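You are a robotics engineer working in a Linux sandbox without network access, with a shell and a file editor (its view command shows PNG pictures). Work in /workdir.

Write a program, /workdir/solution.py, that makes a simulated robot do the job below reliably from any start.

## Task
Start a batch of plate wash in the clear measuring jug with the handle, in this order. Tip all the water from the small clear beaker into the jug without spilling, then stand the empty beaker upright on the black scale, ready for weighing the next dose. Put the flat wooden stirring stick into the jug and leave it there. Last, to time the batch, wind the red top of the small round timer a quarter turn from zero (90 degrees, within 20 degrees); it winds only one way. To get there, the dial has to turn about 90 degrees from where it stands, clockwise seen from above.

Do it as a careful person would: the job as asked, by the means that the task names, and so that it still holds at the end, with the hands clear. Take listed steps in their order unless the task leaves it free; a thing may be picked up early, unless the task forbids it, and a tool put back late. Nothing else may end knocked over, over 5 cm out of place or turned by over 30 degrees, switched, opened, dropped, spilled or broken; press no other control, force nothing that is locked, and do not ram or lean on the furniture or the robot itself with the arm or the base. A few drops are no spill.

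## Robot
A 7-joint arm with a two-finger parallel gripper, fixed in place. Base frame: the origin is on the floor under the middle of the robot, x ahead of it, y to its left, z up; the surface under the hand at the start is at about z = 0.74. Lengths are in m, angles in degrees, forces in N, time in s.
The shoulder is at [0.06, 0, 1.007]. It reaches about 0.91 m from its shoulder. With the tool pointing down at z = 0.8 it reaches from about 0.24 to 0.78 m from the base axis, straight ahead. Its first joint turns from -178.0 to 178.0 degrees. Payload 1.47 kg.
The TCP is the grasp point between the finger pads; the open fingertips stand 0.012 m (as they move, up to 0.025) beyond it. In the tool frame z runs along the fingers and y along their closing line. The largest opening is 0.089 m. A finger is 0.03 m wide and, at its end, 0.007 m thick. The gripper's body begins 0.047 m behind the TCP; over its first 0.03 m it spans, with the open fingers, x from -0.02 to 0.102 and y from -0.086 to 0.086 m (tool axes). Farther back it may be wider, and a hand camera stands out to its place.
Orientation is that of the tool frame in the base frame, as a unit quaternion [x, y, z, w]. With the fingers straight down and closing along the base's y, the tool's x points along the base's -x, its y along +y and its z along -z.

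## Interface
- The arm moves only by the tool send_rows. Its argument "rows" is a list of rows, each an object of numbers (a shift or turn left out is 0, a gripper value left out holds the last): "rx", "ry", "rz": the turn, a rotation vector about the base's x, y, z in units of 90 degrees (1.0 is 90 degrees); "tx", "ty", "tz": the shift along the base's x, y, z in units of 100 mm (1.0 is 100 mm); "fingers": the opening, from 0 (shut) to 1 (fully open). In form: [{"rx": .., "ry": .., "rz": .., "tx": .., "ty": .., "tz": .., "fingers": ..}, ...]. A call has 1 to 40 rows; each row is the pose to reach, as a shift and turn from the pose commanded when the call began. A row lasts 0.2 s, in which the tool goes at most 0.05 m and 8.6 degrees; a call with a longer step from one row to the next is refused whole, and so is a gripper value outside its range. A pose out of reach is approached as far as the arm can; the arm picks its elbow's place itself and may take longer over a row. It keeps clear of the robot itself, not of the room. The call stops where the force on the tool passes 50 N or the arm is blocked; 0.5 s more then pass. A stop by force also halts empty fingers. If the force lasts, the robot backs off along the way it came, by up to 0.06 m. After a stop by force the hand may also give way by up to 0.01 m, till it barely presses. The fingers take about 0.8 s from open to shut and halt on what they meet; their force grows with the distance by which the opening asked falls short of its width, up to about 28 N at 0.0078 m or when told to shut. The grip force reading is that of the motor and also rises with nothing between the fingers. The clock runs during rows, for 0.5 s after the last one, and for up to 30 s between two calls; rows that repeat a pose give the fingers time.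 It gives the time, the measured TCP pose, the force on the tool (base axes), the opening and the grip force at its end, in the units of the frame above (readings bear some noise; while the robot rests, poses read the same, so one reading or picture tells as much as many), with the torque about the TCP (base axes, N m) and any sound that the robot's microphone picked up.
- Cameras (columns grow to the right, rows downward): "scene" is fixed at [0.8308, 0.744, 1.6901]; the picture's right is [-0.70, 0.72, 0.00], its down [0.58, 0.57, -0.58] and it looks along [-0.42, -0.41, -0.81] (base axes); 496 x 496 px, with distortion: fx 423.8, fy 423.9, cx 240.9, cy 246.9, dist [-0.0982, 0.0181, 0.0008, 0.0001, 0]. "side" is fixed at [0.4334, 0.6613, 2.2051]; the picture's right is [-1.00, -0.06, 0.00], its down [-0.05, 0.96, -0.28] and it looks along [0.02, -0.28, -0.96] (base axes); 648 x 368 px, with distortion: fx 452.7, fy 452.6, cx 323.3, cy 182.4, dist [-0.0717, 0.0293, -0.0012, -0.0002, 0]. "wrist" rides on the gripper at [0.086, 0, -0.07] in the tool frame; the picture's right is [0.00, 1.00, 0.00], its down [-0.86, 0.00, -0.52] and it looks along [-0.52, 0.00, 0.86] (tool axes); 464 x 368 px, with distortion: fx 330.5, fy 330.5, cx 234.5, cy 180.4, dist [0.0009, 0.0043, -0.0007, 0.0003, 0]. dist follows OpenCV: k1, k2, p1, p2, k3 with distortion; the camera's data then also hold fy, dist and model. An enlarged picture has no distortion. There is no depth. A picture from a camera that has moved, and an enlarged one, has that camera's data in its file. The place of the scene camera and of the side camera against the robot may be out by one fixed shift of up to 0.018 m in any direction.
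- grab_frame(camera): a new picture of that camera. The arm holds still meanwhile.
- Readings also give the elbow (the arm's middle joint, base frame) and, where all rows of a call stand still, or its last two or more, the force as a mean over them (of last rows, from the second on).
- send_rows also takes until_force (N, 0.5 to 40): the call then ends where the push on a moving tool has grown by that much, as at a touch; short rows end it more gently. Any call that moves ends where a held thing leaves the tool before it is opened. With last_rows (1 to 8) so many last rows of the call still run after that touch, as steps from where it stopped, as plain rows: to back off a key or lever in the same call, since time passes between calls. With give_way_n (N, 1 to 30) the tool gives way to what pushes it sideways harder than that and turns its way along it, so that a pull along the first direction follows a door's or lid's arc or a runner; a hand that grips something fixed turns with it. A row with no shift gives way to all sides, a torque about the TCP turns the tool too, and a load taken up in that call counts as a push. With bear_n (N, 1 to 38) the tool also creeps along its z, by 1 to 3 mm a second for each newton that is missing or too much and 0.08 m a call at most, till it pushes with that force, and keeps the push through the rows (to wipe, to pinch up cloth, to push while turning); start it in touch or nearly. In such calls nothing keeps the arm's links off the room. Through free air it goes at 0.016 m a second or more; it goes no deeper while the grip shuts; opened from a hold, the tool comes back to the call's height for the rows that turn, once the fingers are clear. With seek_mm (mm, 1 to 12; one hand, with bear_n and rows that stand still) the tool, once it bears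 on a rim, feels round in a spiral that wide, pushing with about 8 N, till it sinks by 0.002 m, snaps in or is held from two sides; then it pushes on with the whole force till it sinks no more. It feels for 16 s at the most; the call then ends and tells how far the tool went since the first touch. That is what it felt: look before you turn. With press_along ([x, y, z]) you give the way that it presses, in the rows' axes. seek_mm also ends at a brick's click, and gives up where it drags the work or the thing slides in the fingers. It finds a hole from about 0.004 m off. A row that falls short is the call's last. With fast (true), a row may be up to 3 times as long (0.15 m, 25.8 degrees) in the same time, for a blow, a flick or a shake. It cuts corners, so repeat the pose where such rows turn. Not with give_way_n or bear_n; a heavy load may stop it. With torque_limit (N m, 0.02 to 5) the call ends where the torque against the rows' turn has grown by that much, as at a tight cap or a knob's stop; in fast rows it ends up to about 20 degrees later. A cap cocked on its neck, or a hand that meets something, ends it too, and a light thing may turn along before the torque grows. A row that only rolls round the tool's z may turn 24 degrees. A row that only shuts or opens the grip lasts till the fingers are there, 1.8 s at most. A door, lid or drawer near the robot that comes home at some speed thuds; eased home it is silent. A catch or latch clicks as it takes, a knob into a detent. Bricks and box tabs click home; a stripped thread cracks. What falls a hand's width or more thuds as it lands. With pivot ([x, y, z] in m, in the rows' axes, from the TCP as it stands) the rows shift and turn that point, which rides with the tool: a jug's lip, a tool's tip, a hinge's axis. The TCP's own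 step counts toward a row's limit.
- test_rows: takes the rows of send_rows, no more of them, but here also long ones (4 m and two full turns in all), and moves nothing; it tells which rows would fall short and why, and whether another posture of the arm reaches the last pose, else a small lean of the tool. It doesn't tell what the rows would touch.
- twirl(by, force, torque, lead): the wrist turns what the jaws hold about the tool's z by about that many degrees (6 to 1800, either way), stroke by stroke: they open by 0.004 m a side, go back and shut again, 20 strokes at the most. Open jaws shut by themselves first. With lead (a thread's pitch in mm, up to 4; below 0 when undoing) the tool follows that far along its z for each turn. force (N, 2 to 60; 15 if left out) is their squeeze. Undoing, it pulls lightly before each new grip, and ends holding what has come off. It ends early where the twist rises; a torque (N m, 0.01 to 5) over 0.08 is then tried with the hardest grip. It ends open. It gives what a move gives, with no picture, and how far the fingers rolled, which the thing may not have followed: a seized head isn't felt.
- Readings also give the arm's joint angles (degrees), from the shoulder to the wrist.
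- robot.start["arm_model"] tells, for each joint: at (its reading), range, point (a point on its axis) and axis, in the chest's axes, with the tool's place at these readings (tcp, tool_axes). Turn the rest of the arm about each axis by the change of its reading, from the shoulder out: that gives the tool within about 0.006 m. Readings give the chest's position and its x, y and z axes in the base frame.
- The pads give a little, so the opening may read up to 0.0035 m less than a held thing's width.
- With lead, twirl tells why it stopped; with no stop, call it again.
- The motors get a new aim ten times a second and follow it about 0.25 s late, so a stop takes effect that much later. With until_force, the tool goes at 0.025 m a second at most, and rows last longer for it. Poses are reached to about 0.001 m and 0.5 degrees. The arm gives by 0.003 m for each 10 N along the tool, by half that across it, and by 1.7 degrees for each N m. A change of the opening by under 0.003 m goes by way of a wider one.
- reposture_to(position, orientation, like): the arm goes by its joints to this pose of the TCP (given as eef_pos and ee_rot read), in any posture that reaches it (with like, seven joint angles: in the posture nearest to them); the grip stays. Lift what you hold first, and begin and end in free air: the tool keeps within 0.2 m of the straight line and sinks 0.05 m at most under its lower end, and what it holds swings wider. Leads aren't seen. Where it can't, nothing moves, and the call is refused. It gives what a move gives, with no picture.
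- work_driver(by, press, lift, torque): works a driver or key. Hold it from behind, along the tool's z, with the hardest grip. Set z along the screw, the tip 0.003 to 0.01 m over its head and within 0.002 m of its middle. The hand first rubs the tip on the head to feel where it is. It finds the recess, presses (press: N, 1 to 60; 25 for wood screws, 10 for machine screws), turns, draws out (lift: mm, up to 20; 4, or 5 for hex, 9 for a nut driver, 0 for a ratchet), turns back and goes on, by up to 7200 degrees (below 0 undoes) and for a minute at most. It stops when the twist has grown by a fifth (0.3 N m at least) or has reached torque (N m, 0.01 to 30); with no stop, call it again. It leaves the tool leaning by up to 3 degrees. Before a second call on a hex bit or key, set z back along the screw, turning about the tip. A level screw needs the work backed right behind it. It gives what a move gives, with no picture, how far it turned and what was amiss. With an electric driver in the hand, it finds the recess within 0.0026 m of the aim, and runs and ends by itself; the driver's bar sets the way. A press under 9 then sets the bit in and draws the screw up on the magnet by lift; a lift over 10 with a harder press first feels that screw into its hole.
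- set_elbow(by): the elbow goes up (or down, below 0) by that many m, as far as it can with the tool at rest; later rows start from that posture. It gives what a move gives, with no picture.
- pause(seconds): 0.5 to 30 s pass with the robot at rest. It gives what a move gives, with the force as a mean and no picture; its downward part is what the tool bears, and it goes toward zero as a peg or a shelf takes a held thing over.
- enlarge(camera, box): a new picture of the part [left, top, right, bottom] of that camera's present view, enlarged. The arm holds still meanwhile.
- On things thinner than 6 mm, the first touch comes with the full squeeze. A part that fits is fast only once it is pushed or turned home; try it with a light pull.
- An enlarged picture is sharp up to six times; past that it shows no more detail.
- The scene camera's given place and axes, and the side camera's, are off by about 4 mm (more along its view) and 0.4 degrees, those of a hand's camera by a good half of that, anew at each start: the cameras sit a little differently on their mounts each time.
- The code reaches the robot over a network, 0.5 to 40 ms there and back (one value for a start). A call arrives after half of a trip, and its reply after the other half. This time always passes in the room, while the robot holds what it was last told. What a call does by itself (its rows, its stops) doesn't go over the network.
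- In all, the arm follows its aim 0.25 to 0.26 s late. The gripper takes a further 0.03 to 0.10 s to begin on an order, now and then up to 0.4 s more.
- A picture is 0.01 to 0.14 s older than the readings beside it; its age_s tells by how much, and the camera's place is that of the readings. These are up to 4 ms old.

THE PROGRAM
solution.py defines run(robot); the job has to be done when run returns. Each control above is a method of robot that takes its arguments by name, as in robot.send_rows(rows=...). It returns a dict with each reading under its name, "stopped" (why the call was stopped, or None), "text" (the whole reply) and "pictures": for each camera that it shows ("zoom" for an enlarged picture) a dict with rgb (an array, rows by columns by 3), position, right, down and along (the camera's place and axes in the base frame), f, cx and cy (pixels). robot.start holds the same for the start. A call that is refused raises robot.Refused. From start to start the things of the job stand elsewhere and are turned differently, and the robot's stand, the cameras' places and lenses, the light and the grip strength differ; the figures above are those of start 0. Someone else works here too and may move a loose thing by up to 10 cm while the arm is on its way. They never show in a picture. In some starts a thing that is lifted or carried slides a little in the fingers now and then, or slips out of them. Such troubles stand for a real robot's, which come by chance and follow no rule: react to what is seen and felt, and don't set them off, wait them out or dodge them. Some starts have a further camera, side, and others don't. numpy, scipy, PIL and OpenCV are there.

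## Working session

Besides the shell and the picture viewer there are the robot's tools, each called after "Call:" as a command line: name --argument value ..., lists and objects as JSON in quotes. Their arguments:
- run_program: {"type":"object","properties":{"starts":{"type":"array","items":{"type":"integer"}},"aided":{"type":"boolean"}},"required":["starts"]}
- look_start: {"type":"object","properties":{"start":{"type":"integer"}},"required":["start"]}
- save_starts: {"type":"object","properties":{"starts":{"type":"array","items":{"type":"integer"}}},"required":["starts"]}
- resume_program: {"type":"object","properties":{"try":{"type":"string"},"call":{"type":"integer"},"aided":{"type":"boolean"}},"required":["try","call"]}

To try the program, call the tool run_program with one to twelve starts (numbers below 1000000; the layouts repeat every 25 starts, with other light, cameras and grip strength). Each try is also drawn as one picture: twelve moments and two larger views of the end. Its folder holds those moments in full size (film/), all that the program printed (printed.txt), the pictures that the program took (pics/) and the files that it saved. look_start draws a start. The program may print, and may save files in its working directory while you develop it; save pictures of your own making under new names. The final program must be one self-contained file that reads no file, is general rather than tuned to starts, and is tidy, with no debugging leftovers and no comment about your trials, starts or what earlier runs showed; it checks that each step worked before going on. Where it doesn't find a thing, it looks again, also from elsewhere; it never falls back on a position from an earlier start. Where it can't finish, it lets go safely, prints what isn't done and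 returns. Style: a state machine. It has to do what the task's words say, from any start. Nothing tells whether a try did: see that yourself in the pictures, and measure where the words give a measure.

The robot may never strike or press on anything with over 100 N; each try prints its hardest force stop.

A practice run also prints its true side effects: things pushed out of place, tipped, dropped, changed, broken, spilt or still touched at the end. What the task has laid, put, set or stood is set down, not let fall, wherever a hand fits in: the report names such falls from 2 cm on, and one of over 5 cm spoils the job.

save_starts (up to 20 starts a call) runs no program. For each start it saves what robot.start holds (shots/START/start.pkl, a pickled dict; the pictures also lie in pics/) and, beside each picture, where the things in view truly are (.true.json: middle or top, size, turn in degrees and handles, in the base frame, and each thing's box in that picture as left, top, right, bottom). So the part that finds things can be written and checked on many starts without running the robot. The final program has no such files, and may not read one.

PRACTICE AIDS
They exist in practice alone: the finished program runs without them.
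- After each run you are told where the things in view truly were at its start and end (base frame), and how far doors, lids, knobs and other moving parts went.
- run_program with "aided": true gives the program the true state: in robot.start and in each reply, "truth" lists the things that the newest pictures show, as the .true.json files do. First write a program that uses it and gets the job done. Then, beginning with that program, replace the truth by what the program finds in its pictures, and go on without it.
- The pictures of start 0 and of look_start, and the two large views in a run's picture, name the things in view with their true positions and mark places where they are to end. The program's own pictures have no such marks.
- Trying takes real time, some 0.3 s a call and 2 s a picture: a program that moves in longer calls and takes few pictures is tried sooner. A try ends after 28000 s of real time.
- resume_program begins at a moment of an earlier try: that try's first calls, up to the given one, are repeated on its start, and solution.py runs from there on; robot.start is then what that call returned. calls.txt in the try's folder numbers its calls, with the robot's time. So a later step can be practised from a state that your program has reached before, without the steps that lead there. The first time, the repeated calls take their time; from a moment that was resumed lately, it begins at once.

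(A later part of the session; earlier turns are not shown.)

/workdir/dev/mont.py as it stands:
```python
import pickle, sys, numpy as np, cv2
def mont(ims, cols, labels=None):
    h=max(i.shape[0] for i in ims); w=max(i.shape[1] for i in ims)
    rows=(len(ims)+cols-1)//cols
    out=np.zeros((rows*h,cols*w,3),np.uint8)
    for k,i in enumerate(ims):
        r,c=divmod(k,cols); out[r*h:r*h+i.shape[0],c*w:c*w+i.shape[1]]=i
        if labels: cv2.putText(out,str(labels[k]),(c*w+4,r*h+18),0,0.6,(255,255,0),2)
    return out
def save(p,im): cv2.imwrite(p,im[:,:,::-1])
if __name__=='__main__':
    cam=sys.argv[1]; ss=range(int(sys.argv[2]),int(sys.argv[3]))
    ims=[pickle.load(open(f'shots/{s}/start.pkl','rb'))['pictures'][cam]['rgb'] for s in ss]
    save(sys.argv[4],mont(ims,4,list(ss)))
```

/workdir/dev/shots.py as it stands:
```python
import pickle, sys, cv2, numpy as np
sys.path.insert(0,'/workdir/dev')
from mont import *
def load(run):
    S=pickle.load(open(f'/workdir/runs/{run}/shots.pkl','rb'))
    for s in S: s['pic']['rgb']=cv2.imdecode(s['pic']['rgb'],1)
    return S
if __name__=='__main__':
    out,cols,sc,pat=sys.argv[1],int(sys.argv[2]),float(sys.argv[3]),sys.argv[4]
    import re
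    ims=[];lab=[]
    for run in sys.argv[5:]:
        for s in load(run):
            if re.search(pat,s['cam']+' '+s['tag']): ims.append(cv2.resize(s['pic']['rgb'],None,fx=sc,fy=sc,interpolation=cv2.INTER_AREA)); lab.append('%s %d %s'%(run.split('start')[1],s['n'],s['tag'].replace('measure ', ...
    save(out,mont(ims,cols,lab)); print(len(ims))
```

Call:
run_program --starts '[25,29,33,35,38,39,40,41,43,44,45,49]' --aided true

```text
start 25: the program ran to its end; ended at 19 s after 18 calls; force stops 0; side effects: none; picture: runs/015_start25/film.png
truly, at the start (base frame, m): lab beaker middle [0.588, 0.216, 0.787], turned 56.0 degrees; measuring jug middle [0.393, 0.672, 0.812], turned -179.0 degrees; bench scale pan top [0.718, 0.369, 0.758], turned -45.0 degrees; stirring stick middle [0.509, 0.358, 0.742], turned -136.0 degrees; dial middle [0.647, 0.005, 0.788], turned to 0.0 degrees (shut 0.0, open 355.0)
truly, at the end (base frame, m): lab beaker middle [0.588, 0.216, 0.787], turned 56.0 degrees; measuring jug middle [0.393, 0.672, 0.812], turned -179.0 degrees; bench scale pan top [0.718, 0.369, 0.758], turned -45.0 degrees; stirring stick middle [0.509, 0.358, 0.742], turned -136.0 degrees; dial middle [0.647, 0.005, 0.788], turned to 0.0 degrees (shut 0.0, open 355.0)
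truly, parts that move: dial turns from 0 (shut) to 355 (open) degrees: 0 at the start, 0 to 0 on the way, 0 at the end; bench scale tare button slides from 0 (shut) to 2 (open) mm: -0 at the start, -0 to -0 on the way, -0 at the end; plate cleaner flip lid turns from 0 (shut) to 140 (open) degrees: 125 at the start, 125 to 125 on the way, 125 at the end

start 29: the program ran to its end; ended at 22 s after 19 calls; force stops 0; side effects: none; picture: runs/015_start29/film.png
truly, at the start (base frame, m): lab beaker middle [0.522, 0.105, 0.787], turned -166.0 degrees; measuring jug middle [0.575, 0.281, 0.812], turned 143.0 degrees; bench scale pan top [0.678, -0.05, 0.758], turned -90.0 degrees; stirring stick middle [0.415, -0.005, 0.742], turned -73.0 degrees; dial middle [0.446, -0.28, 0.788], turned to 0.0 degrees (shut 0.0, open 355.0)
truly, at the end (base frame, m): lab beaker middle [0.522, 0.105, 0.787], turned -166.0 degrees; measuring jug middle [0.575, 0.281, 0.812], turned 143.0 degrees; bench scale pan top [0.678, -0.05, 0.758], turned -90.0 degrees; stirring stick middle [0.415, -0.005, 0.742], turned -73.0 degrees; dial middle [0.446, -0.28, 0.788], turned to 0.0 degrees (shut 0.0, open 355.0); bench scale middle [0.66, -0.05, 0.749], turned -90.0 degrees; bench scale tare button middle [0.574, -0.105, 0.759], slid to -0.0 (shut 0.0, open 0.002)
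truly, parts that move: dial turns from 0 (shut) to 355 (open) degrees: 0 at the start, 0 to 0 on the way, 0 at the end; plate cleaner flip lid turns from 0 (shut) to 140 (open) degrees: 125 at the start, 125 to 125 on the way, 125 at the end; bench scale tare button slides from 0 (shut) to 2 (open) mm: -0 at the start, -0 to -0 on the way, -0 at the end

start 33: the program ran to its end; ended at 22 s after 18 calls; force stops 0; side effects: none; picture: runs/015_start33/film.png
truly, at the start (base frame, m): lab beaker middle [0.585, 0.045, 0.787], turned -120.0 degrees; measuring jug middle [0.914, 0.202, 0.812], turned 152.0 degrees; bench scale pan top [0.768, -0.109, 0.758], turned -90.0 degrees; stirring stick middle [0.41, 0.31, 0.742], turned -46.0 degrees; dial middle [0.649, -0.33, 0.788], turned to 0.0 degrees (shut 0.0, open 355.0)
truly, at the end (base frame, m): lab beaker middle [0.585, 0.045, 0.787], turned -120.0 degrees; measuring jug middle [0.914, 0.202, 0.812], turned 152.0 degrees; bench scale pan top [0.768, -0.109, 0.758], turned -90.0 degrees; stirring stick middle [0.41, 0.31, 0.742], turned -46.0 degrees; dial middle [0.649, -0.33, 0.788], turned to 0.0 degrees (shut 0.0, open 355.0)
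truly, parts that move: dial turns from 0 (shut) to 355 (open) degrees: 0 at the start, 0 to 0 on the way, 0 at the end; bench scale tare button slides from 0 (shut) to 2 (open) mm: -0 at the start, -0 to -0 on the way, -0 at the end; plate cleaner flip lid turns from 0 (shut) to 140 (open) degrees: 125 at the start, 125 to 125 on the way, 125 at the end

start 35: the program ran to its end; ended at 21 s after 18 calls; force stops 0; side effects: none; picture: runs/015_start35/film.png
truly, at the start (base frame, m): lab beaker middle [0.147, 0.488, 0.787], turned 89.0 degrees; measuring jug middle [0.281, 0.6, 0.812], turned -133.0 degrees; bench scale pan top [0.554, 0.532, 0.758], turned -45.0 degrees; stirring stick middle [0.2, 0.763, 0.742], turned -133.0 degrees; dial middle [0.311, 0.228, 0.788], turned to 0.0 degrees (shut 0.0, open 355.0)
truly, at the end (base frame, m): lab beaker middle [0.147, 0.488, 0.787], turned 89.0 degrees; measuring jug middle [0.281, 0.6, 0.812], turned -133.0 degrees; bench scale pan top [0.554, 0.532, 0.758], turned -45.0 degrees; stirring stick middle [0.2, 0.763, 0.742], turned -133.0 degrees; dial middle [0.311, 0.228, 0.788], turned to 0.0 degrees (shut 0.0, open 355.0); timer middle [0.311, 0.228, 0.757], turned -135.0 degrees
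truly, parts that move: dial turns from 0 (shut) to 355 (open) degrees: 0 at the start, 0 to 0 on the way, 0 at the end; bench scale tare button slides from 0 (shut) to 2 (open) mm: -0 at the start, -0 to -0 on the way, -0 at the end; plate cleaner flip lid turns from 0 (shut) to 140 (open) degrees: 125 at the start, 125 to 125 on the way, 125 at the end

start 38: the program ran to its end; ended at 22 s after 19 calls; force stops 0; side effects: none; picture: runs/015_start38/film.png
truly, at the start (base frame, m): lab beaker middle [0.412, 0.022, 0.787], turned 48.0 degrees; measuring jug middle [0.501, 0.408, 0.812], turned 124.0 degrees; bench scale pan top [0.737, 0.0, 0.758], turned -90.0 degrees; stirring stick middle [0.415, 0.113, 0.742], turned 173.0 degrees; dial middle [0.601, -0.31, 0.788], turned to 0.0 degrees (shut 0.0, open 355.0)
truly, at the end (base frame, m): lab beaker middle [0.412, 0.022, 0.787], turned 48.0 degrees; measuring jug middle [0.501, 0.408, 0.812], turned 124.0 degrees; bench scale pan top [0.737, 0.0, 0.758], turned -90.0 degrees; stirring stick middle [0.415, 0.113, 0.742], turned 173.0 degrees; dial middle [0.601, -0.31, 0.788], turned to 0.0 degrees (shut 0.0, open 355.0)
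truly, parts that move: dial turns from 0 (shut) to 355 (open) degrees: 0 at the start, 0 to 0 on the way, 0 at the end; plate cleaner flip lid turns from 0 (shut) to 140 (open) degrees: 125 at the start, 125 to 125 on the way, 125 at the end; bench scale tare button slides from 0 (shut) to 2 (open) mm: -0 at the start, -0 to -0 on the way, -0 at the end

start 39: the program ran to its end; ended at 19 s after 18 calls; force stops 0; side effects: none; picture: runs/015_start39/film.png
truly, at the start (base frame, m): lab beaker middle [0.555, -0.122, 0.787], turned -126.0 degrees; measuring jug middle [0.749, 0.125, 0.812], turned -10.0 degrees; bench scale pan top [0.785, -0.05, 0.758], turned -90.0 degrees; stirring stick middle [0.523, 0.409, 0.742], turned 153.0 degrees; dial middle [0.432, -0.157, 0.788], turned to 0.0 degrees (shut 0.0, open 355.0)
truly, at the end (base frame, m): lab beaker middle [0.555, -0.122, 0.787], turned -126.0 degrees; measuring jug middle [0.749, 0.125, 0.812], turned -10.0 degrees; bench scale pan top [0.785, -0.05, 0.758], turned -90.0 degrees; stirring stick middle [0.523, 0.409, 0.742], turned 153.0 degrees; dial middle [0.432, -0.157, 0.788], turned to 0.0 degrees (shut 0.0, open 355.0)
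truly, parts that move: dial turns from 0 (shut) to 355 (open) degrees: 0 at the start, 0 to 0 on the way, 0 at the end; bench scale tare button slides from 0 (shut) to 2 (open) mm: -0 at the start, -0 to -0 on the way, -0 at the end

start 40: the program ran to its end; ended at 21 s after 18 calls; force stops 0; side effects: none; picture: runs/015_start40/film.png
truly, at the start (base frame, m): lab beaker middle [0.44, 0.145, 0.787], turned 105.0 degrees; measuring jug middle [0.744, 0.327, 0.812], turned -111.0 degrees; bench scale pan top [0.818, 0.041, 0.758], turned -90.0 degrees; stirring stick middle [0.465, 0.26, 0.742], turned 21.0 degrees; dial middle [0.539, -0.179, 0.788], turned to 0.0 degrees (shut 0.0, open 355.0)
truly, at the end (base frame, m): lab beaker middle [0.44, 0.145, 0.787], turned 105.0 degrees; measuring jug middle [0.744, 0.327, 0.812], turned -111.0 degrees; bench scale pan top [0.818, 0.041, 0.758], turned -90.0 degrees; stirring stick middle [0.465, 0.26, 0.742], turned 21.0 degrees; dial middle [0.539, -0.179, 0.788], turned to 0.0 degrees (shut 0.0, open 355.0); bench scale tare button middle [0.714, -0.014, 0.759], slid to -0.0 (shut 0.0, open 0.002)
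truly, parts that move: dial turns from 0 (shut) to 355 (open) degrees: 0 at the start, 0 to 0 on the way, 0 at the end; bench scale tare button slides from 0 (shut) to 2 (open) mm: -0 at the start, -0 to -0 on the way, -0 at the end; plate cleaner flip lid turns from 0 (shut) to 140 (open) degrees: 125 at the start, 125 to 125 on the way, 125 at the end

start 41: the program ran to its end; ended at 23 s after 18 calls; force stops 0; side effects: none; picture: runs/015_start41/film.png
truly, at the start (base frame, m): lab beaker middle [0.382, 0.075, 0.787], turned -126.0 degrees; measuring jug middle [0.642, 0.271, 0.812], turned 83.0 degrees; bench scale pan top [0.613, 0.05, 0.758], turned -90.0 degrees; stirring stick middle [0.372, 0.306, 0.742], turned 63.0 degrees; dial middle [0.399, -0.085, 0.788], turned to 0.0 degrees (shut 0.0, open 355.0)
truly, at the end (base frame, m): lab beaker middle [0.382, 0.075, 0.787], turned -126.0 degrees; measuring jug middle [0.642, 0.271, 0.812], turned 83.0 degrees; bench scale pan top [0.613, 0.05, 0.758], turned -90.0 degrees; stirring stick middle [0.372, 0.306, 0.742], turned 63.0 degrees; dial middle [0.399, -0.085, 0.788], turned to 0.0 degrees (shut 0.0, open 355.0); bench scale tare button middle [0.509, -0.005, 0.759], slid to -0.0 (shut 0.0, open 0.002); bench scale middle [0.595, 0.05, 0.749], turned -90.0 degrees; timer middle [0.399, -0.085, 0.757], turned -124.0 degrees
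truly, parts that move: dial turns from 0 (shut) to 355 (open) degrees: 0 at the start, 0 to 0 on the way, 0 at the end; plate cleaner flip lid turns from 0 (shut) to 140 (open) degrees: 125 at the start, 125 to 125 on the way, 125 at the end; bench scale tare button slides from 0 (shut) to 2 (open) mm: -0 at the start, -0 to -0 on the way, -0 at the end

start 43: the program ran to its end; ended at 23 s after 18 calls; force stops 0; side effects: none; picture: runs/015_start43/film.png
truly, at the start (base frame, m): lab beaker middle [0.435, 0.281, 0.787], turned -152.0 degrees; measuring jug middle [0.682, 0.341, 0.812], turned 13.0 degrees; bench scale pan top [0.618, 0.0, 0.758], turned -90.0 degrees; stirring stick middle [0.34, 0.27, 0.742], turned -90.0 degrees; dial middle [0.481, -0.199, 0.788], turned to 0.0 degrees (shut 0.0, open 355.0)
truly, at the end (base frame, m): lab beaker middle [0.435, 0.281, 0.787], turned -152.0 degrees; measuring jug middle [0.682, 0.341, 0.812], turned 13.0 degrees; bench scale pan top [0.618, 0.0, 0.758], turned -90.0 degrees; stirring stick middle [0.34, 0.27, 0.742], turned -90.0 degrees; dial middle [0.481, -0.199, 0.788], turned to 0.0 degrees (shut 0.0, open 355.0); bench scale tare button middle [0.514, -0.055, 0.759], slid to -0.0 (shut 0.0, open 0.002); bench scale middle [0.6, 0.0, 0.749], turned -90.0 degrees
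truly, parts that move: dial turns from 0 (shut) to 355 (open) degrees: 0 at the start, 0 to 0 on the way, 0 at the end; plate cleaner flip lid turns from 0 (shut) to 140 (open) degrees: 125 at the start, 125 to 125 on the way, 125 at the end; bench scale tare button slides from 0 (shut) to 2 (open) mm: -0 at the start, -0 to -0 on the way, -0 at the end

start 44: the program ran to its end; ended at 24 s after 18 calls; force stops 0; side effects: none; picture: runs/015_start44/film.png
truly, at the start (base frame, m): lab beaker middle [0.392, 0.079, 0.787], turned 12.0 degrees; measuring jug middle [0.916, 0.26, 0.812], turned 72.0 degrees; bench scale pan top [0.827, 0.0, 0.758], turned -90.0 degrees; stirring stick middle [0.543, 0.499, 0.742], turned -10.0 degrees; dial middle [0.507, -0.254, 0.788], turned to 0.0 degrees (shut 0.0, open 355.0)
truly, at the end (base frame, m): lab beaker middle [0.392, 0.079, 0.787], turned 12.0 degrees; measuring jug middle [0.916, 0.26, 0.812], turned 72.0 degrees; bench scale pan top [0.827, 0.0, 0.758], turned -90.0 degrees; stirring stick middle [0.543, 0.499, 0.742], turned -10.0 degrees; dial middle [0.507, -0.254, 0.788], turned to 0.0 degrees (shut 0.0, open 355.0)
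truly, parts that move: dial turns from 0 (shut) to 355 (open) degrees: 0 at the start, 0 to 0 on the way, 0 at the end; bench scale tare button slides from 0 (shut) to 2 (open) mm: -0 at the start, -0 to -0 on the way, -0 at the end; plate cleaner flip lid turns from 0 (shut) to 140 (open) degrees: 125 at the start, 125 to 125 on the way, 125 at the end

start 45: the program ran to its end; ended at 22 s after 18 calls; force stops 0; side effects: none; picture: runs/015_start45/film.png
truly, at the start (base frame, m): lab beaker middle [0.587, 0.161, 0.787], turned -71.0 degrees; measuring jug middle [0.401, 0.619, 0.812], turned -13.0 degrees; bench scale pan top [0.678, 0.408, 0.758], turned -45.0 degrees; stirring stick middle [0.359, 0.453, 0.742], turned 132.0 degrees; dial middle [0.364, 0.165, 0.788], turned to 0.0 degrees (shut 0.0, open 355.0)
truly, at the end (base frame, m): lab beaker middle [0.587, 0.161, 0.787], turned -71.0 degrees; measuring jug middle [0.401, 0.619, 0.812], turned -13.0 degrees; bench scale pan top [0.678, 0.408, 0.758], turned -45.0 degrees; stirring stick middle [0.359, 0.453, 0.742], turned 132.0 degrees; dial middle [0.364, 0.165, 0.788], turned to 0.0 degrees (shut 0.0, open 355.0); bench scale middle [0.665, 0.396, 0.749], turned -45.0 degrees
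truly, parts that move: dial turns from 0 (shut) to 355 (open) degrees: 0 at the start, 0 to 0 on the way, 0 at the end; bench scale tare button slides from 0 (shut) to 2 (open) mm: -0 at the start, -0 to -0 on the way, -0 at the end

start 49: the program ran to its end; ended at 24 s after 20 calls; force stops 0; side effects: none; picture: runs/015_start49/film.png
truly, at the start (base frame, m): lab beaker middle [0.466, 0.073, 0.787], turned -148.0 degrees; measuring jug middle [0.602, 0.359, 0.812], turned 173.0 degrees; bench scale pan top [0.749, -0.05, 0.758], turned -90.0 degrees; stirring stick middle [0.659, 0.214, 0.742], turned -165.0 degrees; dial middle [0.476, -0.08, 0.788], turned to 0.0 degrees (shut 0.0, open 355.0); timer middle [0.476, -0.08, 0.757], turned -173.0 degrees
truly, at the end (base frame, m): lab beaker middle [0.466, 0.073, 0.787], turned -148.0 degrees; measuring jug middle [0.602, 0.359, 0.812], turned 173.0 degrees; bench scale pan top [0.749, -0.05, 0.758], turned -90.0 degrees; stirring stick middle [0.659, 0.214, 0.742], turned -165.0 degrees; dial middle [0.476, -0.08, 0.788], turned to 0.0 degrees (shut 0.0, open 355.0)
truly, parts that move: dial turns from 0 (shut) to 355 (open) degrees: 0 at the start, 0 to 0 on the way, 0 at the end; bench scale tare button slides from 0 (shut) to 2 (open) mm: -0 at the start, -0 to -0 on the way, -0 at the end; plate cleaner flip lid turns from 0 (shut) to 140 (open) degrees: 125 at the start, 125 to 125 on the way, 125 at the end
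```

```bash
cd /workdir; python3 dev/shots.py dev/m.png 4 .9 'survey' 015_start33 015_start35 015_start29 015_start49
```

```text
16
```

View /workdir/dev/m.png

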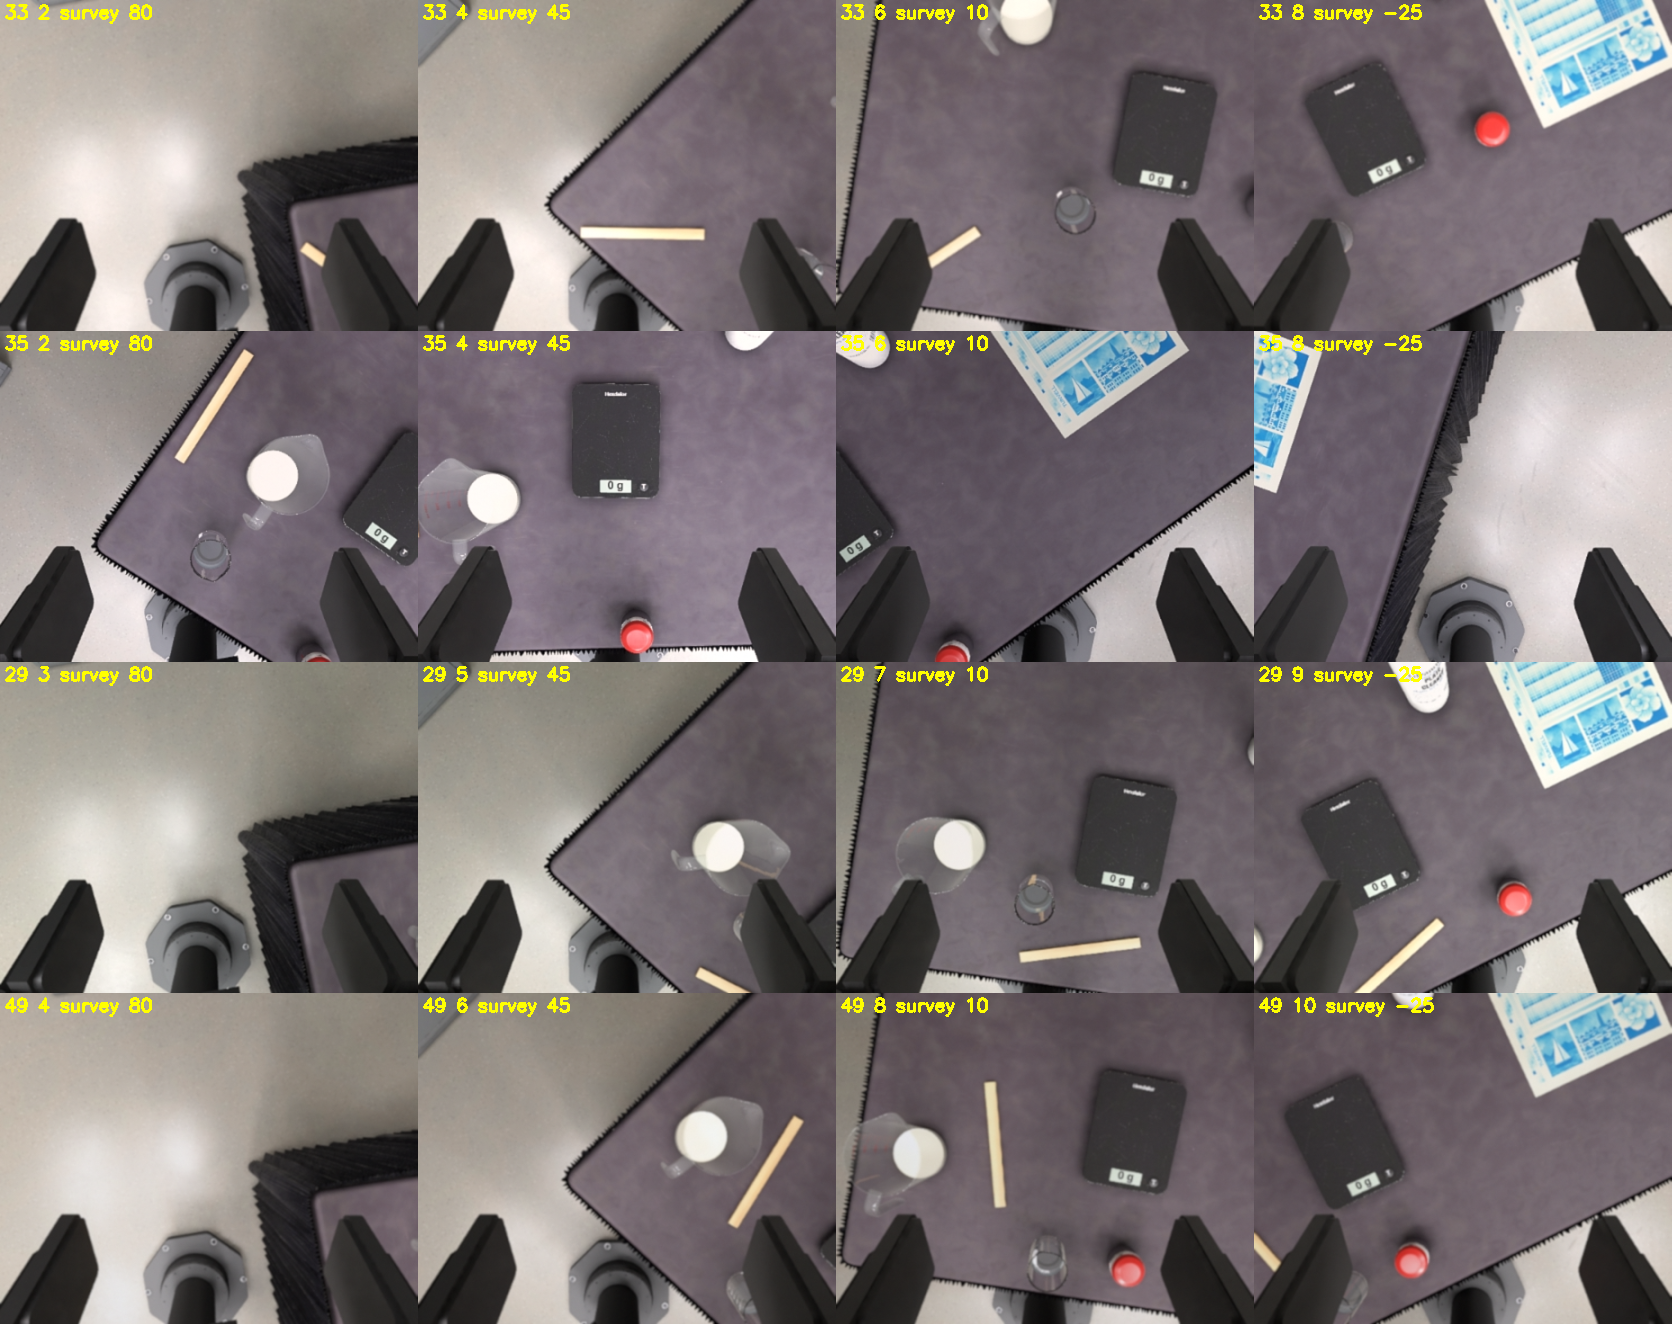

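```bash
cd /workdir && ls -la . src dev && cat src/00_head.py src/10_arm.py
```

```text
.:
total 76
drwxr-xr-x  8 agent agent  4096 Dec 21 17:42 .
drwxr-xr-x 22 root  root   4096 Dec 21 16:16 ..
drwxr-xr-x  2 agent agent  4096 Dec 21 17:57 dev
drwxr-xr-x  2 agent agent  4096 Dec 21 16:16 pics
drwxr-xr-x 43 agent agent  4096 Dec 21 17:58 runs
drwxr-xr-x 42 agent agent  4096 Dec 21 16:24 shots
-rw-r--r--  1 agent agent 41744 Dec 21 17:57 solution.py
drwxr-xr-x  2 agent agent  4096 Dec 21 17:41 src
drwxr-xr-x  3 agent agent  4096 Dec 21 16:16 start0

dev:
total 13272
drwxr-xr-x 2 agent agent    4096 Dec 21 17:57 .
drwxr-xr-x 8 agent agent    4096 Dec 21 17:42 ..
-rw-r--r-- 1 agent agent    2325 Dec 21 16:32 base0.py
-rw-r--r-- 1 agent agent     175 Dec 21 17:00 build0.sh
-rw-r--r-- 1 agent agent     867 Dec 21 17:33 exp1.py
-rw-r--r-- 1 agent agent     824 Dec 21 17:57 exp2.py
-rw-r--r-- 1 agent agent    1157 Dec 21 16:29 gripview.py
-rw-r--r-- 1 agent agent    8015 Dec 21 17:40 job0.py
-rw-r--r-- 1 agent agent    1276 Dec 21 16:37 kin_test.py
-rw-r--r-- 1 agent agent    1267 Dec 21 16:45 lib.py
-rw-r--r-- 1 agent agent 2593199 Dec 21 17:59 m.png
-rw-r--r-- 1 agent agent 4153818 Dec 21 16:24 m1.png
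-rw-r--r-- 1 agent agent 4111667 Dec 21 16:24 m2.png
-rw-r--r-- 1 agent agent 2633674 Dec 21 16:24 m3.png
-rw-r--r-- 1 agent agent    2732 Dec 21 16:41 meas.py
-rw-r--r-- 1 agent agent     691 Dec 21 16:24 mont.py
-rw-r--r-- 1 agent agent    2132 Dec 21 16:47 o1.txt
-rw-r--r-- 1 agent agent    1898 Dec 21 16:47 o2.txt
-rw-r--r-- 1 agent agent    2058 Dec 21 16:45 plan_test.py
-rw-r--r-- 1 agent agent    1271 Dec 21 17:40 plan_test2.py
-rw-r--r-- 1 agent agent     715 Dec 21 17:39 shots.py
-rw-r--r-- 1 agent agent     370 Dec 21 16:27 show.py
-rw-r--r-- 1 agent agent    5062 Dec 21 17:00 stub_sight.py
-rw-r--r-- 1 agent agent     626 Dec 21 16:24 summ.py

src:
total 56
drwxr-xr-x 2 agent agent  4096 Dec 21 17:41 .
drwxr-xr-x 8 agent agent  4096 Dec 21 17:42 ..
-rw-r--r-- 1 agent agent  4277 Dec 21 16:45 00_head.py
-rw-r--r-- 1 agent agent  9694 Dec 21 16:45 10_arm.py
-rw-r--r-- 1 agent agent 16482 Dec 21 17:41 20_plan.py
-rw-r--r-- 1 agent agent  5405 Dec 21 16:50 30_hand.py
"""Start a batch of plate wash: pour the beaker into the jug, stand it on the scale, put the stick
into the jug and wind the timer a quarter turn.

Poses are 4 x 4 matrices in the base frame; lengths are in m and angles in degrees. Most helpers
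take whole stacks of poses, so that many ways of doing a step can be rated at once.
"""
from dataclasses import dataclass

import cv2
import numpy as np
from scipy.spatial.transform import Rotation

X, Y, Z = np.eye(3)

# The robot.
FULL_OPENING = 0.089
PAD_HALF_WIDTH = 0.016
SHOULDER = np.array([0.06, 0.0, 1.007])
MAST = (-0.10, 0.18, 0.035, 2.0)            # x, y, radius, top
COLUMN = (0.06, 0.0, 0.065, 1.06)

# The things of the job. Heights count from the table.
TABLE = 0.74
BEAKER_RADIUS, BEAKER_HEIGHT = 0.0355, 0.095
JUG_RADIUS, JUG_HEIGHT = 0.06, 0.145
SCALE_HEIGHT = 0.018
STICK_LENGTH, STICK_WIDTH, STICK_THICKNESS = 0.25, 0.022, 0.005
TIMER_RADIUS, TIMER_BASE, TIMER_HEIGHT = 0.031, 0.034, 0.062
BOTTLE_RADIUS, BOTTLE_HEIGHT = 0.04, 0.27


# ---------------------------------------------------------------- geometry

def heading(angle):
    angle = np.radians(angle)
    return np.stack([np.cos(angle), np.sin(angle), np.zeros_like(angle)], -1)


def bearing(point):
    """Direction of a point as seen from the shoulder."""
    return np.degrees(np.arctan2(point[..., 1] - SHOULDER[1], point[..., 0] - SHOULDER[0]))


def wrap(angle):
    return (angle + 180) % 360 - 180


def norm(vector):
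    return np.linalg.norm(vector, axis=-1)


def shift(vector):
    vector = np.asarray(vector, float)
    pose = np.tile(np.eye(4), vector.shape[:-1] + (1, 1))
    pose[..., :3, 3] = vector
    return pose


def turn(axis, angle=1.0):
    vector = np.asarray(axis, float) * np.radians(angle)[..., None]
    pose = shift(np.zeros_like(vector))
    matrices = Rotation.from_rotvec(vector.reshape(-1, 3)).as_matrix()
    pose[..., :3, :3] = matrices.reshape(vector.shape + (3,))
    return pose


def place(pose):
    return pose[..., :3, 3]


def apply(pose, points):
    return points @ np.swapaxes(pose[..., :3, :3], -1, -2) + pose[..., None, :3, 3]


def inverse(pose):
    return np.linalg.inv(pose)


def turn_between(a, b):
    """Rotation vector, about the base's axes, that takes pose a's orientation to pose b's."""
    matrices = b[..., :3, :3] @ np.swapaxes(a[..., :3, :3], -1, -2)
    vectors = Rotation.from_matrix(matrices.reshape(-1, 3, 3)).as_rotvec(degrees=True)
    return vectors.reshape(matrices.shape[:-1])


def blend(a, b, share):
    share = np.asarray(share)[..., None]
    pose = turn(turn_between(a, b) * share) @ a
    pose[..., :3, 3] = place(a) + (place(b) - place(a)) * share
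    return pose


def line(a, b, steps):
    """Poses on the straight way from a to b, without a."""
    return blend(a[..., None, :, :], b[..., None, :, :], np.linspace(0, 1, steps + 1)[1:])


def about_shoulder(angle):
    return shift(SHOULDER) @ turn(Z, angle) @ shift(-SHOULDER)


def sweep(a, b, steps):
    """Like line, but round the robot's column."""
    start, end = np.broadcast_arrays(bearing(place(a)), bearing(place(b)))
    radial = line(about_shoulder(-start) @ a, about_shoulder(-end) @ b, steps)
    return about_shoulder(np.linspace(start, end, steps + 1, axis=-1)[..., 1:]) @ radial


def chain(*paths):
    stack = np.broadcast_shapes(*(path.shape[:-3] for path in paths))
    return np.concatenate([np.broadcast_to(p, stack + p.shape[-3:]) for p in paths], -3)


def pointing(azimuth, pitch):
    """The tool pointing towards an azimuth and down by a pitch, with its camera on top."""
    level = np.eye(4)
    level[:3, :3] = np.column_stack([Z, -Y, X])
    return turn(Z, azimuth) @ turn(Y, pitch) @ level


def combinations(*ranges):
    return [axis.ravel().astype(float) for axis in np.meshgrid(*ranges, indexing="ij")]


def excess(value, free, limit):
    """Cost of a value: 0 up to free, 1 at limit and infinite beyond it."""
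    share = np.maximum((value - free) / (limit - free), 0)
    return np.where(share <= 1, share ** 2, np.inf)


@dataclass
class Thing:
    """Where a thing stands: the middle of its foot and the direction of its own x axis."""
    foot: np.ndarray
    yaw: float = 0.0

    @property
    def pose(self):
        return shift(self.foot) @ turn(Z, self.yaw)


# ---------------------------------------------------------------- the arm and what it must avoid

def finger_reach(opening):
    """How far the fingertips stand beyond the TCP; they swing forward as they close."""
    return np.sqrt(0.055 ** 2 - (0.0355 - (FULL_OPENING - opening) / 2) ** 2) - 0.030


def hand_balls(opening):
    """The hand as balls (x, y, z, radius) in the tool frame; the fingertips come first."""
    tip, half = finger_reach(opening), opening / 2
    finger = [(x, half + 0.007, tip - back, 0.009)
              for back in (0.008, 0.024) for x in (-0.008, 0.008)]
    finger += [(0, half + 0.012, tip - 0.044, 0.016), (0, half + 0.031, 1.4 * tip - 0.083, 0.017),
               (0, 0.033, -0.068, 0.025), (0, 0.024, -0.100, 0.033), (0, 0.012, -0.135, 0.042)]
    balls = [(x, side * y, z, r) for x, y, z, r in finger for side in (-1, 1)]
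    balls += [(0, 0, -0.068, 0.025), (-0.042, 0, -0.100, 0.027), (0.093, 0, -0.082, 0.023),
              (0.060, 0, -0.108, 0.014), (0, 0, -0.175, 0.055)]
    return np.array(balls)


def beaker_balls():
    """The beaker's wall as balls, in a frame at the middle of its rim."""
    angle, depth = combinations(np.arange(0, 360, 45), np.linspace(0.006, BEAKER_HEIGHT - 0.006, 4))
    centres = heading(angle) * (BEAKER_RADIUS - 0.007) - depth[:, None] * Z
    return np.column_stack([centres, np.full(len(centres), 0.009)])


def stick_balls():
    along = np.linspace(-1, 1, 9) * (STICK_LENGTH / 2 - 0.008)
    return np.column_stack([along[:, None] * X, np.full(len(along), STICK_WIDTH / 2)])


def moved_balls(pose, balls):
    centres = apply(pose, balls[:, :3])
    return np.concatenate([centres, np.broadcast_to(balls[:, 3:], centres.shape[:-1] + (1,))], -1)


POSTS = {                                   # each thing as upright posts: x, y, radius, height
    "beaker": [(0, 0, BEAKER_RADIUS + 0.003, BEAKER_HEIGHT)],
    "jug": [(0, 0, JUG_RADIUS + 0.001, JUG_HEIGHT), (-0.05, 0, 0.026, JUG_HEIGHT),
            (0.078, 0, 0.021, JUG_HEIGHT - 0.012)],
    "scale": [(0.02, 0, 0.1, SCALE_HEIGHT), (-0.06, 0, 0.1, SCALE_HEIGHT)],
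    "stick": [(x, 0, 0.02, STICK_THICKNESS) for x in np.linspace(-0.11, 0.11, 6)],
    "leaning stick": [(0.06, 0, 0.025, 0.185), (0.09, 0, 0.025, 0.22)],
    "timer": [(0, 0, TIMER_RADIUS + 0.001, TIMER_HEIGHT)],
    "bottle": [(0, 0, BOTTLE_RADIUS + 0.015, BOTTLE_HEIGHT)],
}


def posts_of(things, without=()):
    posts = [(*apply(thing.pose, np.array([[x, y, 0]]))[0, :2], radius, thing.foot[2] + height)
             for name, thing in things.items() if name not in without
             for x, y, radius, height in POSTS[name]]
    return np.array(posts).reshape(-1, 4)


def gaps(balls, posts):
    """Gap between each ball and the nearest post, up to 0.05."""
    flat = balls.reshape(-1, 4).astype(np.float32)
    result = np.full(len(flat), 0.05, np.float32)
    bottom = flat[:, 2] - flat[:, 3]
    for x, y, radius, top in posts:
        low = np.flatnonzero(bottom < top + 0.05)
        ball = flat[low]
        beside, above = np.hypot(ball[:, 0] - x, ball[:, 1] - y) - radius, ball[:, 2] - top
        gap = np.where((beside > 0) & (above > 0), np.hypot(beside, above), np.maximum(beside, above))
        result[low] = np.minimum(result[low], gap - ball[:, 3])
    return result.reshape(balls.shape[:-1])


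class Kinematics:
    """Foretells the arm's postures: like the robot, it moves the joints as little as it can."""

    def __init__(self, start):
        model = start["arm_model"]
        chest = shift(start["chest position"])
        chest[:3, :3] = np.transpose(start["chest axes"])
        axes = np.array(model["axis"]) @ chest[:3, :3].T
        self.axes = axes / norm(axes)[:, None]
        self.points = apply(chest, np.array(model["point"]))
        self.zero = np.array(model["at"])
        self.low, self.high = np.transpose(model["range"])
        self.tool = shift(model["tcp"])
        self.tool[:3, :3] = Rotation.from_matrix(np.transpose(model["tool_axes"])).as_matrix()
        self.tool = chest @ self.tool
        self.cross = np.cross(np.eye(3), self.axes[:, None])

    def forward(self, joints):
        """The tool's pose, and a point on each joint's axis with that axis."""
        angles = np.radians(joints - self.zero)[..., None, None]
        turns = np.eye(3) + np.sin(angles) * self.cross + (1 - np.cos(angles)) * (self.cross @ self.cross)
        rotation, points, axes = turns[..., 0, :, :], [], []
        point = np.broadcast_to(self.points[0], joints.shape[:-1] + (3,))
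        links = np.diff(np.vstack([self.points, place(self.tool)]), axis=0)
        for i in range(7):
            if i:
                rotation = rotation @ turns[..., i, :, :]
            points.append(point)
            axes.append(rotation @ self.axes[i])
            point = point + rotation @ links[i]
        pose = shift(point)
        pose[..., :3, :3] = rotation @ self.tool[:3, :3]
        return pose, np.stack(points, -2), np.stack(axes, -2)

    def solve(self, joints, goal, rounds, free=np.ones(7)):
        """Joints near the given ones that reach the goal, and the miss before the last round."""
        for _ in range(rounds):
            pose, points, axes = self.forward(joints)
            twist = np.cross(pose[..., :3, :3], goal[..., :3, :3], axis=-2).sum(-1) / 2
            error = np.concatenate([place(goal) - place(pose), twist], -1)
            rates = np.concatenate([np.cross(axes, place(pose)[..., None, :] - points), axes], -1)
            rates = rates * free[:, None]
            square = np.swapaxes(rates, -1, -2) @ rates + 1e-5 * np.eye(6)
            step = np.degrees(rates @ np.linalg.solve(square, error[..., None]))[..., 0]
            joints = joints + step / np.maximum(np.abs(step).max(-1, keepdims=True) / 25, 1)
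        facing = np.sum(pose[..., :3, :3] * goal[..., :3, :3], (-1, -2)) > 2
        return joints, np.where(facing, norm(error[..., :3]) + 0.1 * norm(error[..., 3:]), 1.0)

    def postures(self, goals):
        """Elbow-up postures that reach the goals, each with the index of its goal."""
        seeds = np.array([(-swing / 2, 10, swing, 100, roll, bend, 0.0) for swing in (0, -45, 45)
                          for roll, bend in ((0, 60), (0, -40), (90, 60), (-90, 60))])
        index, seed = (a.astype(int) for a in combinations(range(len(goals)), range(len(seeds))))
        joints, goals = seeds[seed], goals[index]
        joints[:, 0] += bearing(place(goals))
        seen = inverse(self.forward(joints)[0]) @ goals
        joints[:, 6] = np.degrees(np.arctan2(seen[:, 1, 0] - seen[:, 0, 1], seen[:, 0, 0] + seen[:, 1, 1]))
        joints, miss = self.solve(joints, goals, 20, free=np.array([1.0, 1, 0, 1, 1, 1, 1]))
        joints = wrap(joints)
        good = np.flatnonzero((miss < 1e-4) & np.isfinite(self.strain(joints)))
        keys = np.column_stack([index[good], np.round(joints[good] / 5)])
        good = good[np.unique(keys, axis=0, return_index=True)[1]]
        return joints[good], index[good]

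    def track(self, joints, path):
        """The postures along each path, from the given start."""
        joints = np.broadcast_to(joints, path.shape[:-3] + (7,))
        trail, worst = [joints], 0.0
        for step in range(path.shape[-3]):
            joints, miss = self.solve(joints, path[..., step, :, :], 3)
            trail.append(joints)
            worst = np.maximum(worst, miss)
        return np.stack(trail, -2), worst

    def strain(self, joints):
        """Cost of coming near a joint's stop, a straight or folded elbow or a lowered shoulder."""
        margin = np.minimum(joints - self.low, self.high - joints).min(-1)
        return (excess(margin, 30, 5) + excess(joints[..., 3], 60, 33) + excess(joints[..., 3], 140, 165)
                + excess(np.abs(joints[..., 1]), 70, 110))

    def arm_balls(self, joints):
        """The arm from the elbow to the wrist as balls; the three round the wrist come last."""
        pose, points, _ = self.forward(joints)
        elbow, wrist = points[..., 3, :], points[..., 5, :]
        centres = [elbow + share * (wrist - elbow) for share in (0, 0.25, 0.5, 0.75, 1)]
        centres += [place(pose) - back * pose[..., :3, 2] for back in (0.225, 0.275)]
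        radii = np.array([0.08, 0.08, 0.07, 0.07, 0.07, 0.048, 0.048])
        centres = np.stack(centres, -2)
        return np.concatenate([centres, np.broadcast_to(radii[:, None], centres.shape[:-1] + (1,))], -1)

    def arm_cost(self, trail, posts):
        balls = self.arm_balls(trail)
        gap = np.minimum(gaps(balls, np.vstack([posts, MAST])), balls[..., 2] - balls[..., 3] - TABLE)
        gap = np.minimum(gap.min((-1, -2)), gaps(balls[..., -3:, :], [COLUMN]).min((-1, -2)))
        return self.strain(trail).max(-1) + excess(gap, 0.045, 0.008)

    def rate(self, joints, path, posts):
        """What it costs the arm to follow each path, and the posture in which it ends."""
        trail, miss = self.track(joints, path)
        jump = np.abs(np.diff(trail, axis=-2)).max((-1, -2))
        cost = excess(miss, 0.001, 0.002) + excess(jump, 10, 28) + self.arm_cost(trail[..., 1:, :], posts)
        return cost, trail[..., -1, :]


def hand_cost(path, opening, posts, load=None):
    """Cost of the hand, and of what it holds, passing near the posts or the table."""
    balls = moved_balls(path, hand_balls(opening))
    gap = gaps(balls, np.vstack([posts, MAST, COLUMN])).min((-1, -2))
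    gap = np.minimum(gap, (balls[..., 8:, 2] - balls[..., 8:, 3]).min((-1, -2)) - TABLE)
    if load is not None:
        gap = np.minimum(gap, gaps(moved_balls(path, load), np.vstack([posts, COLUMN])).min((-1, -2)))
    return excess(gap, 0.025, 0.005)
```

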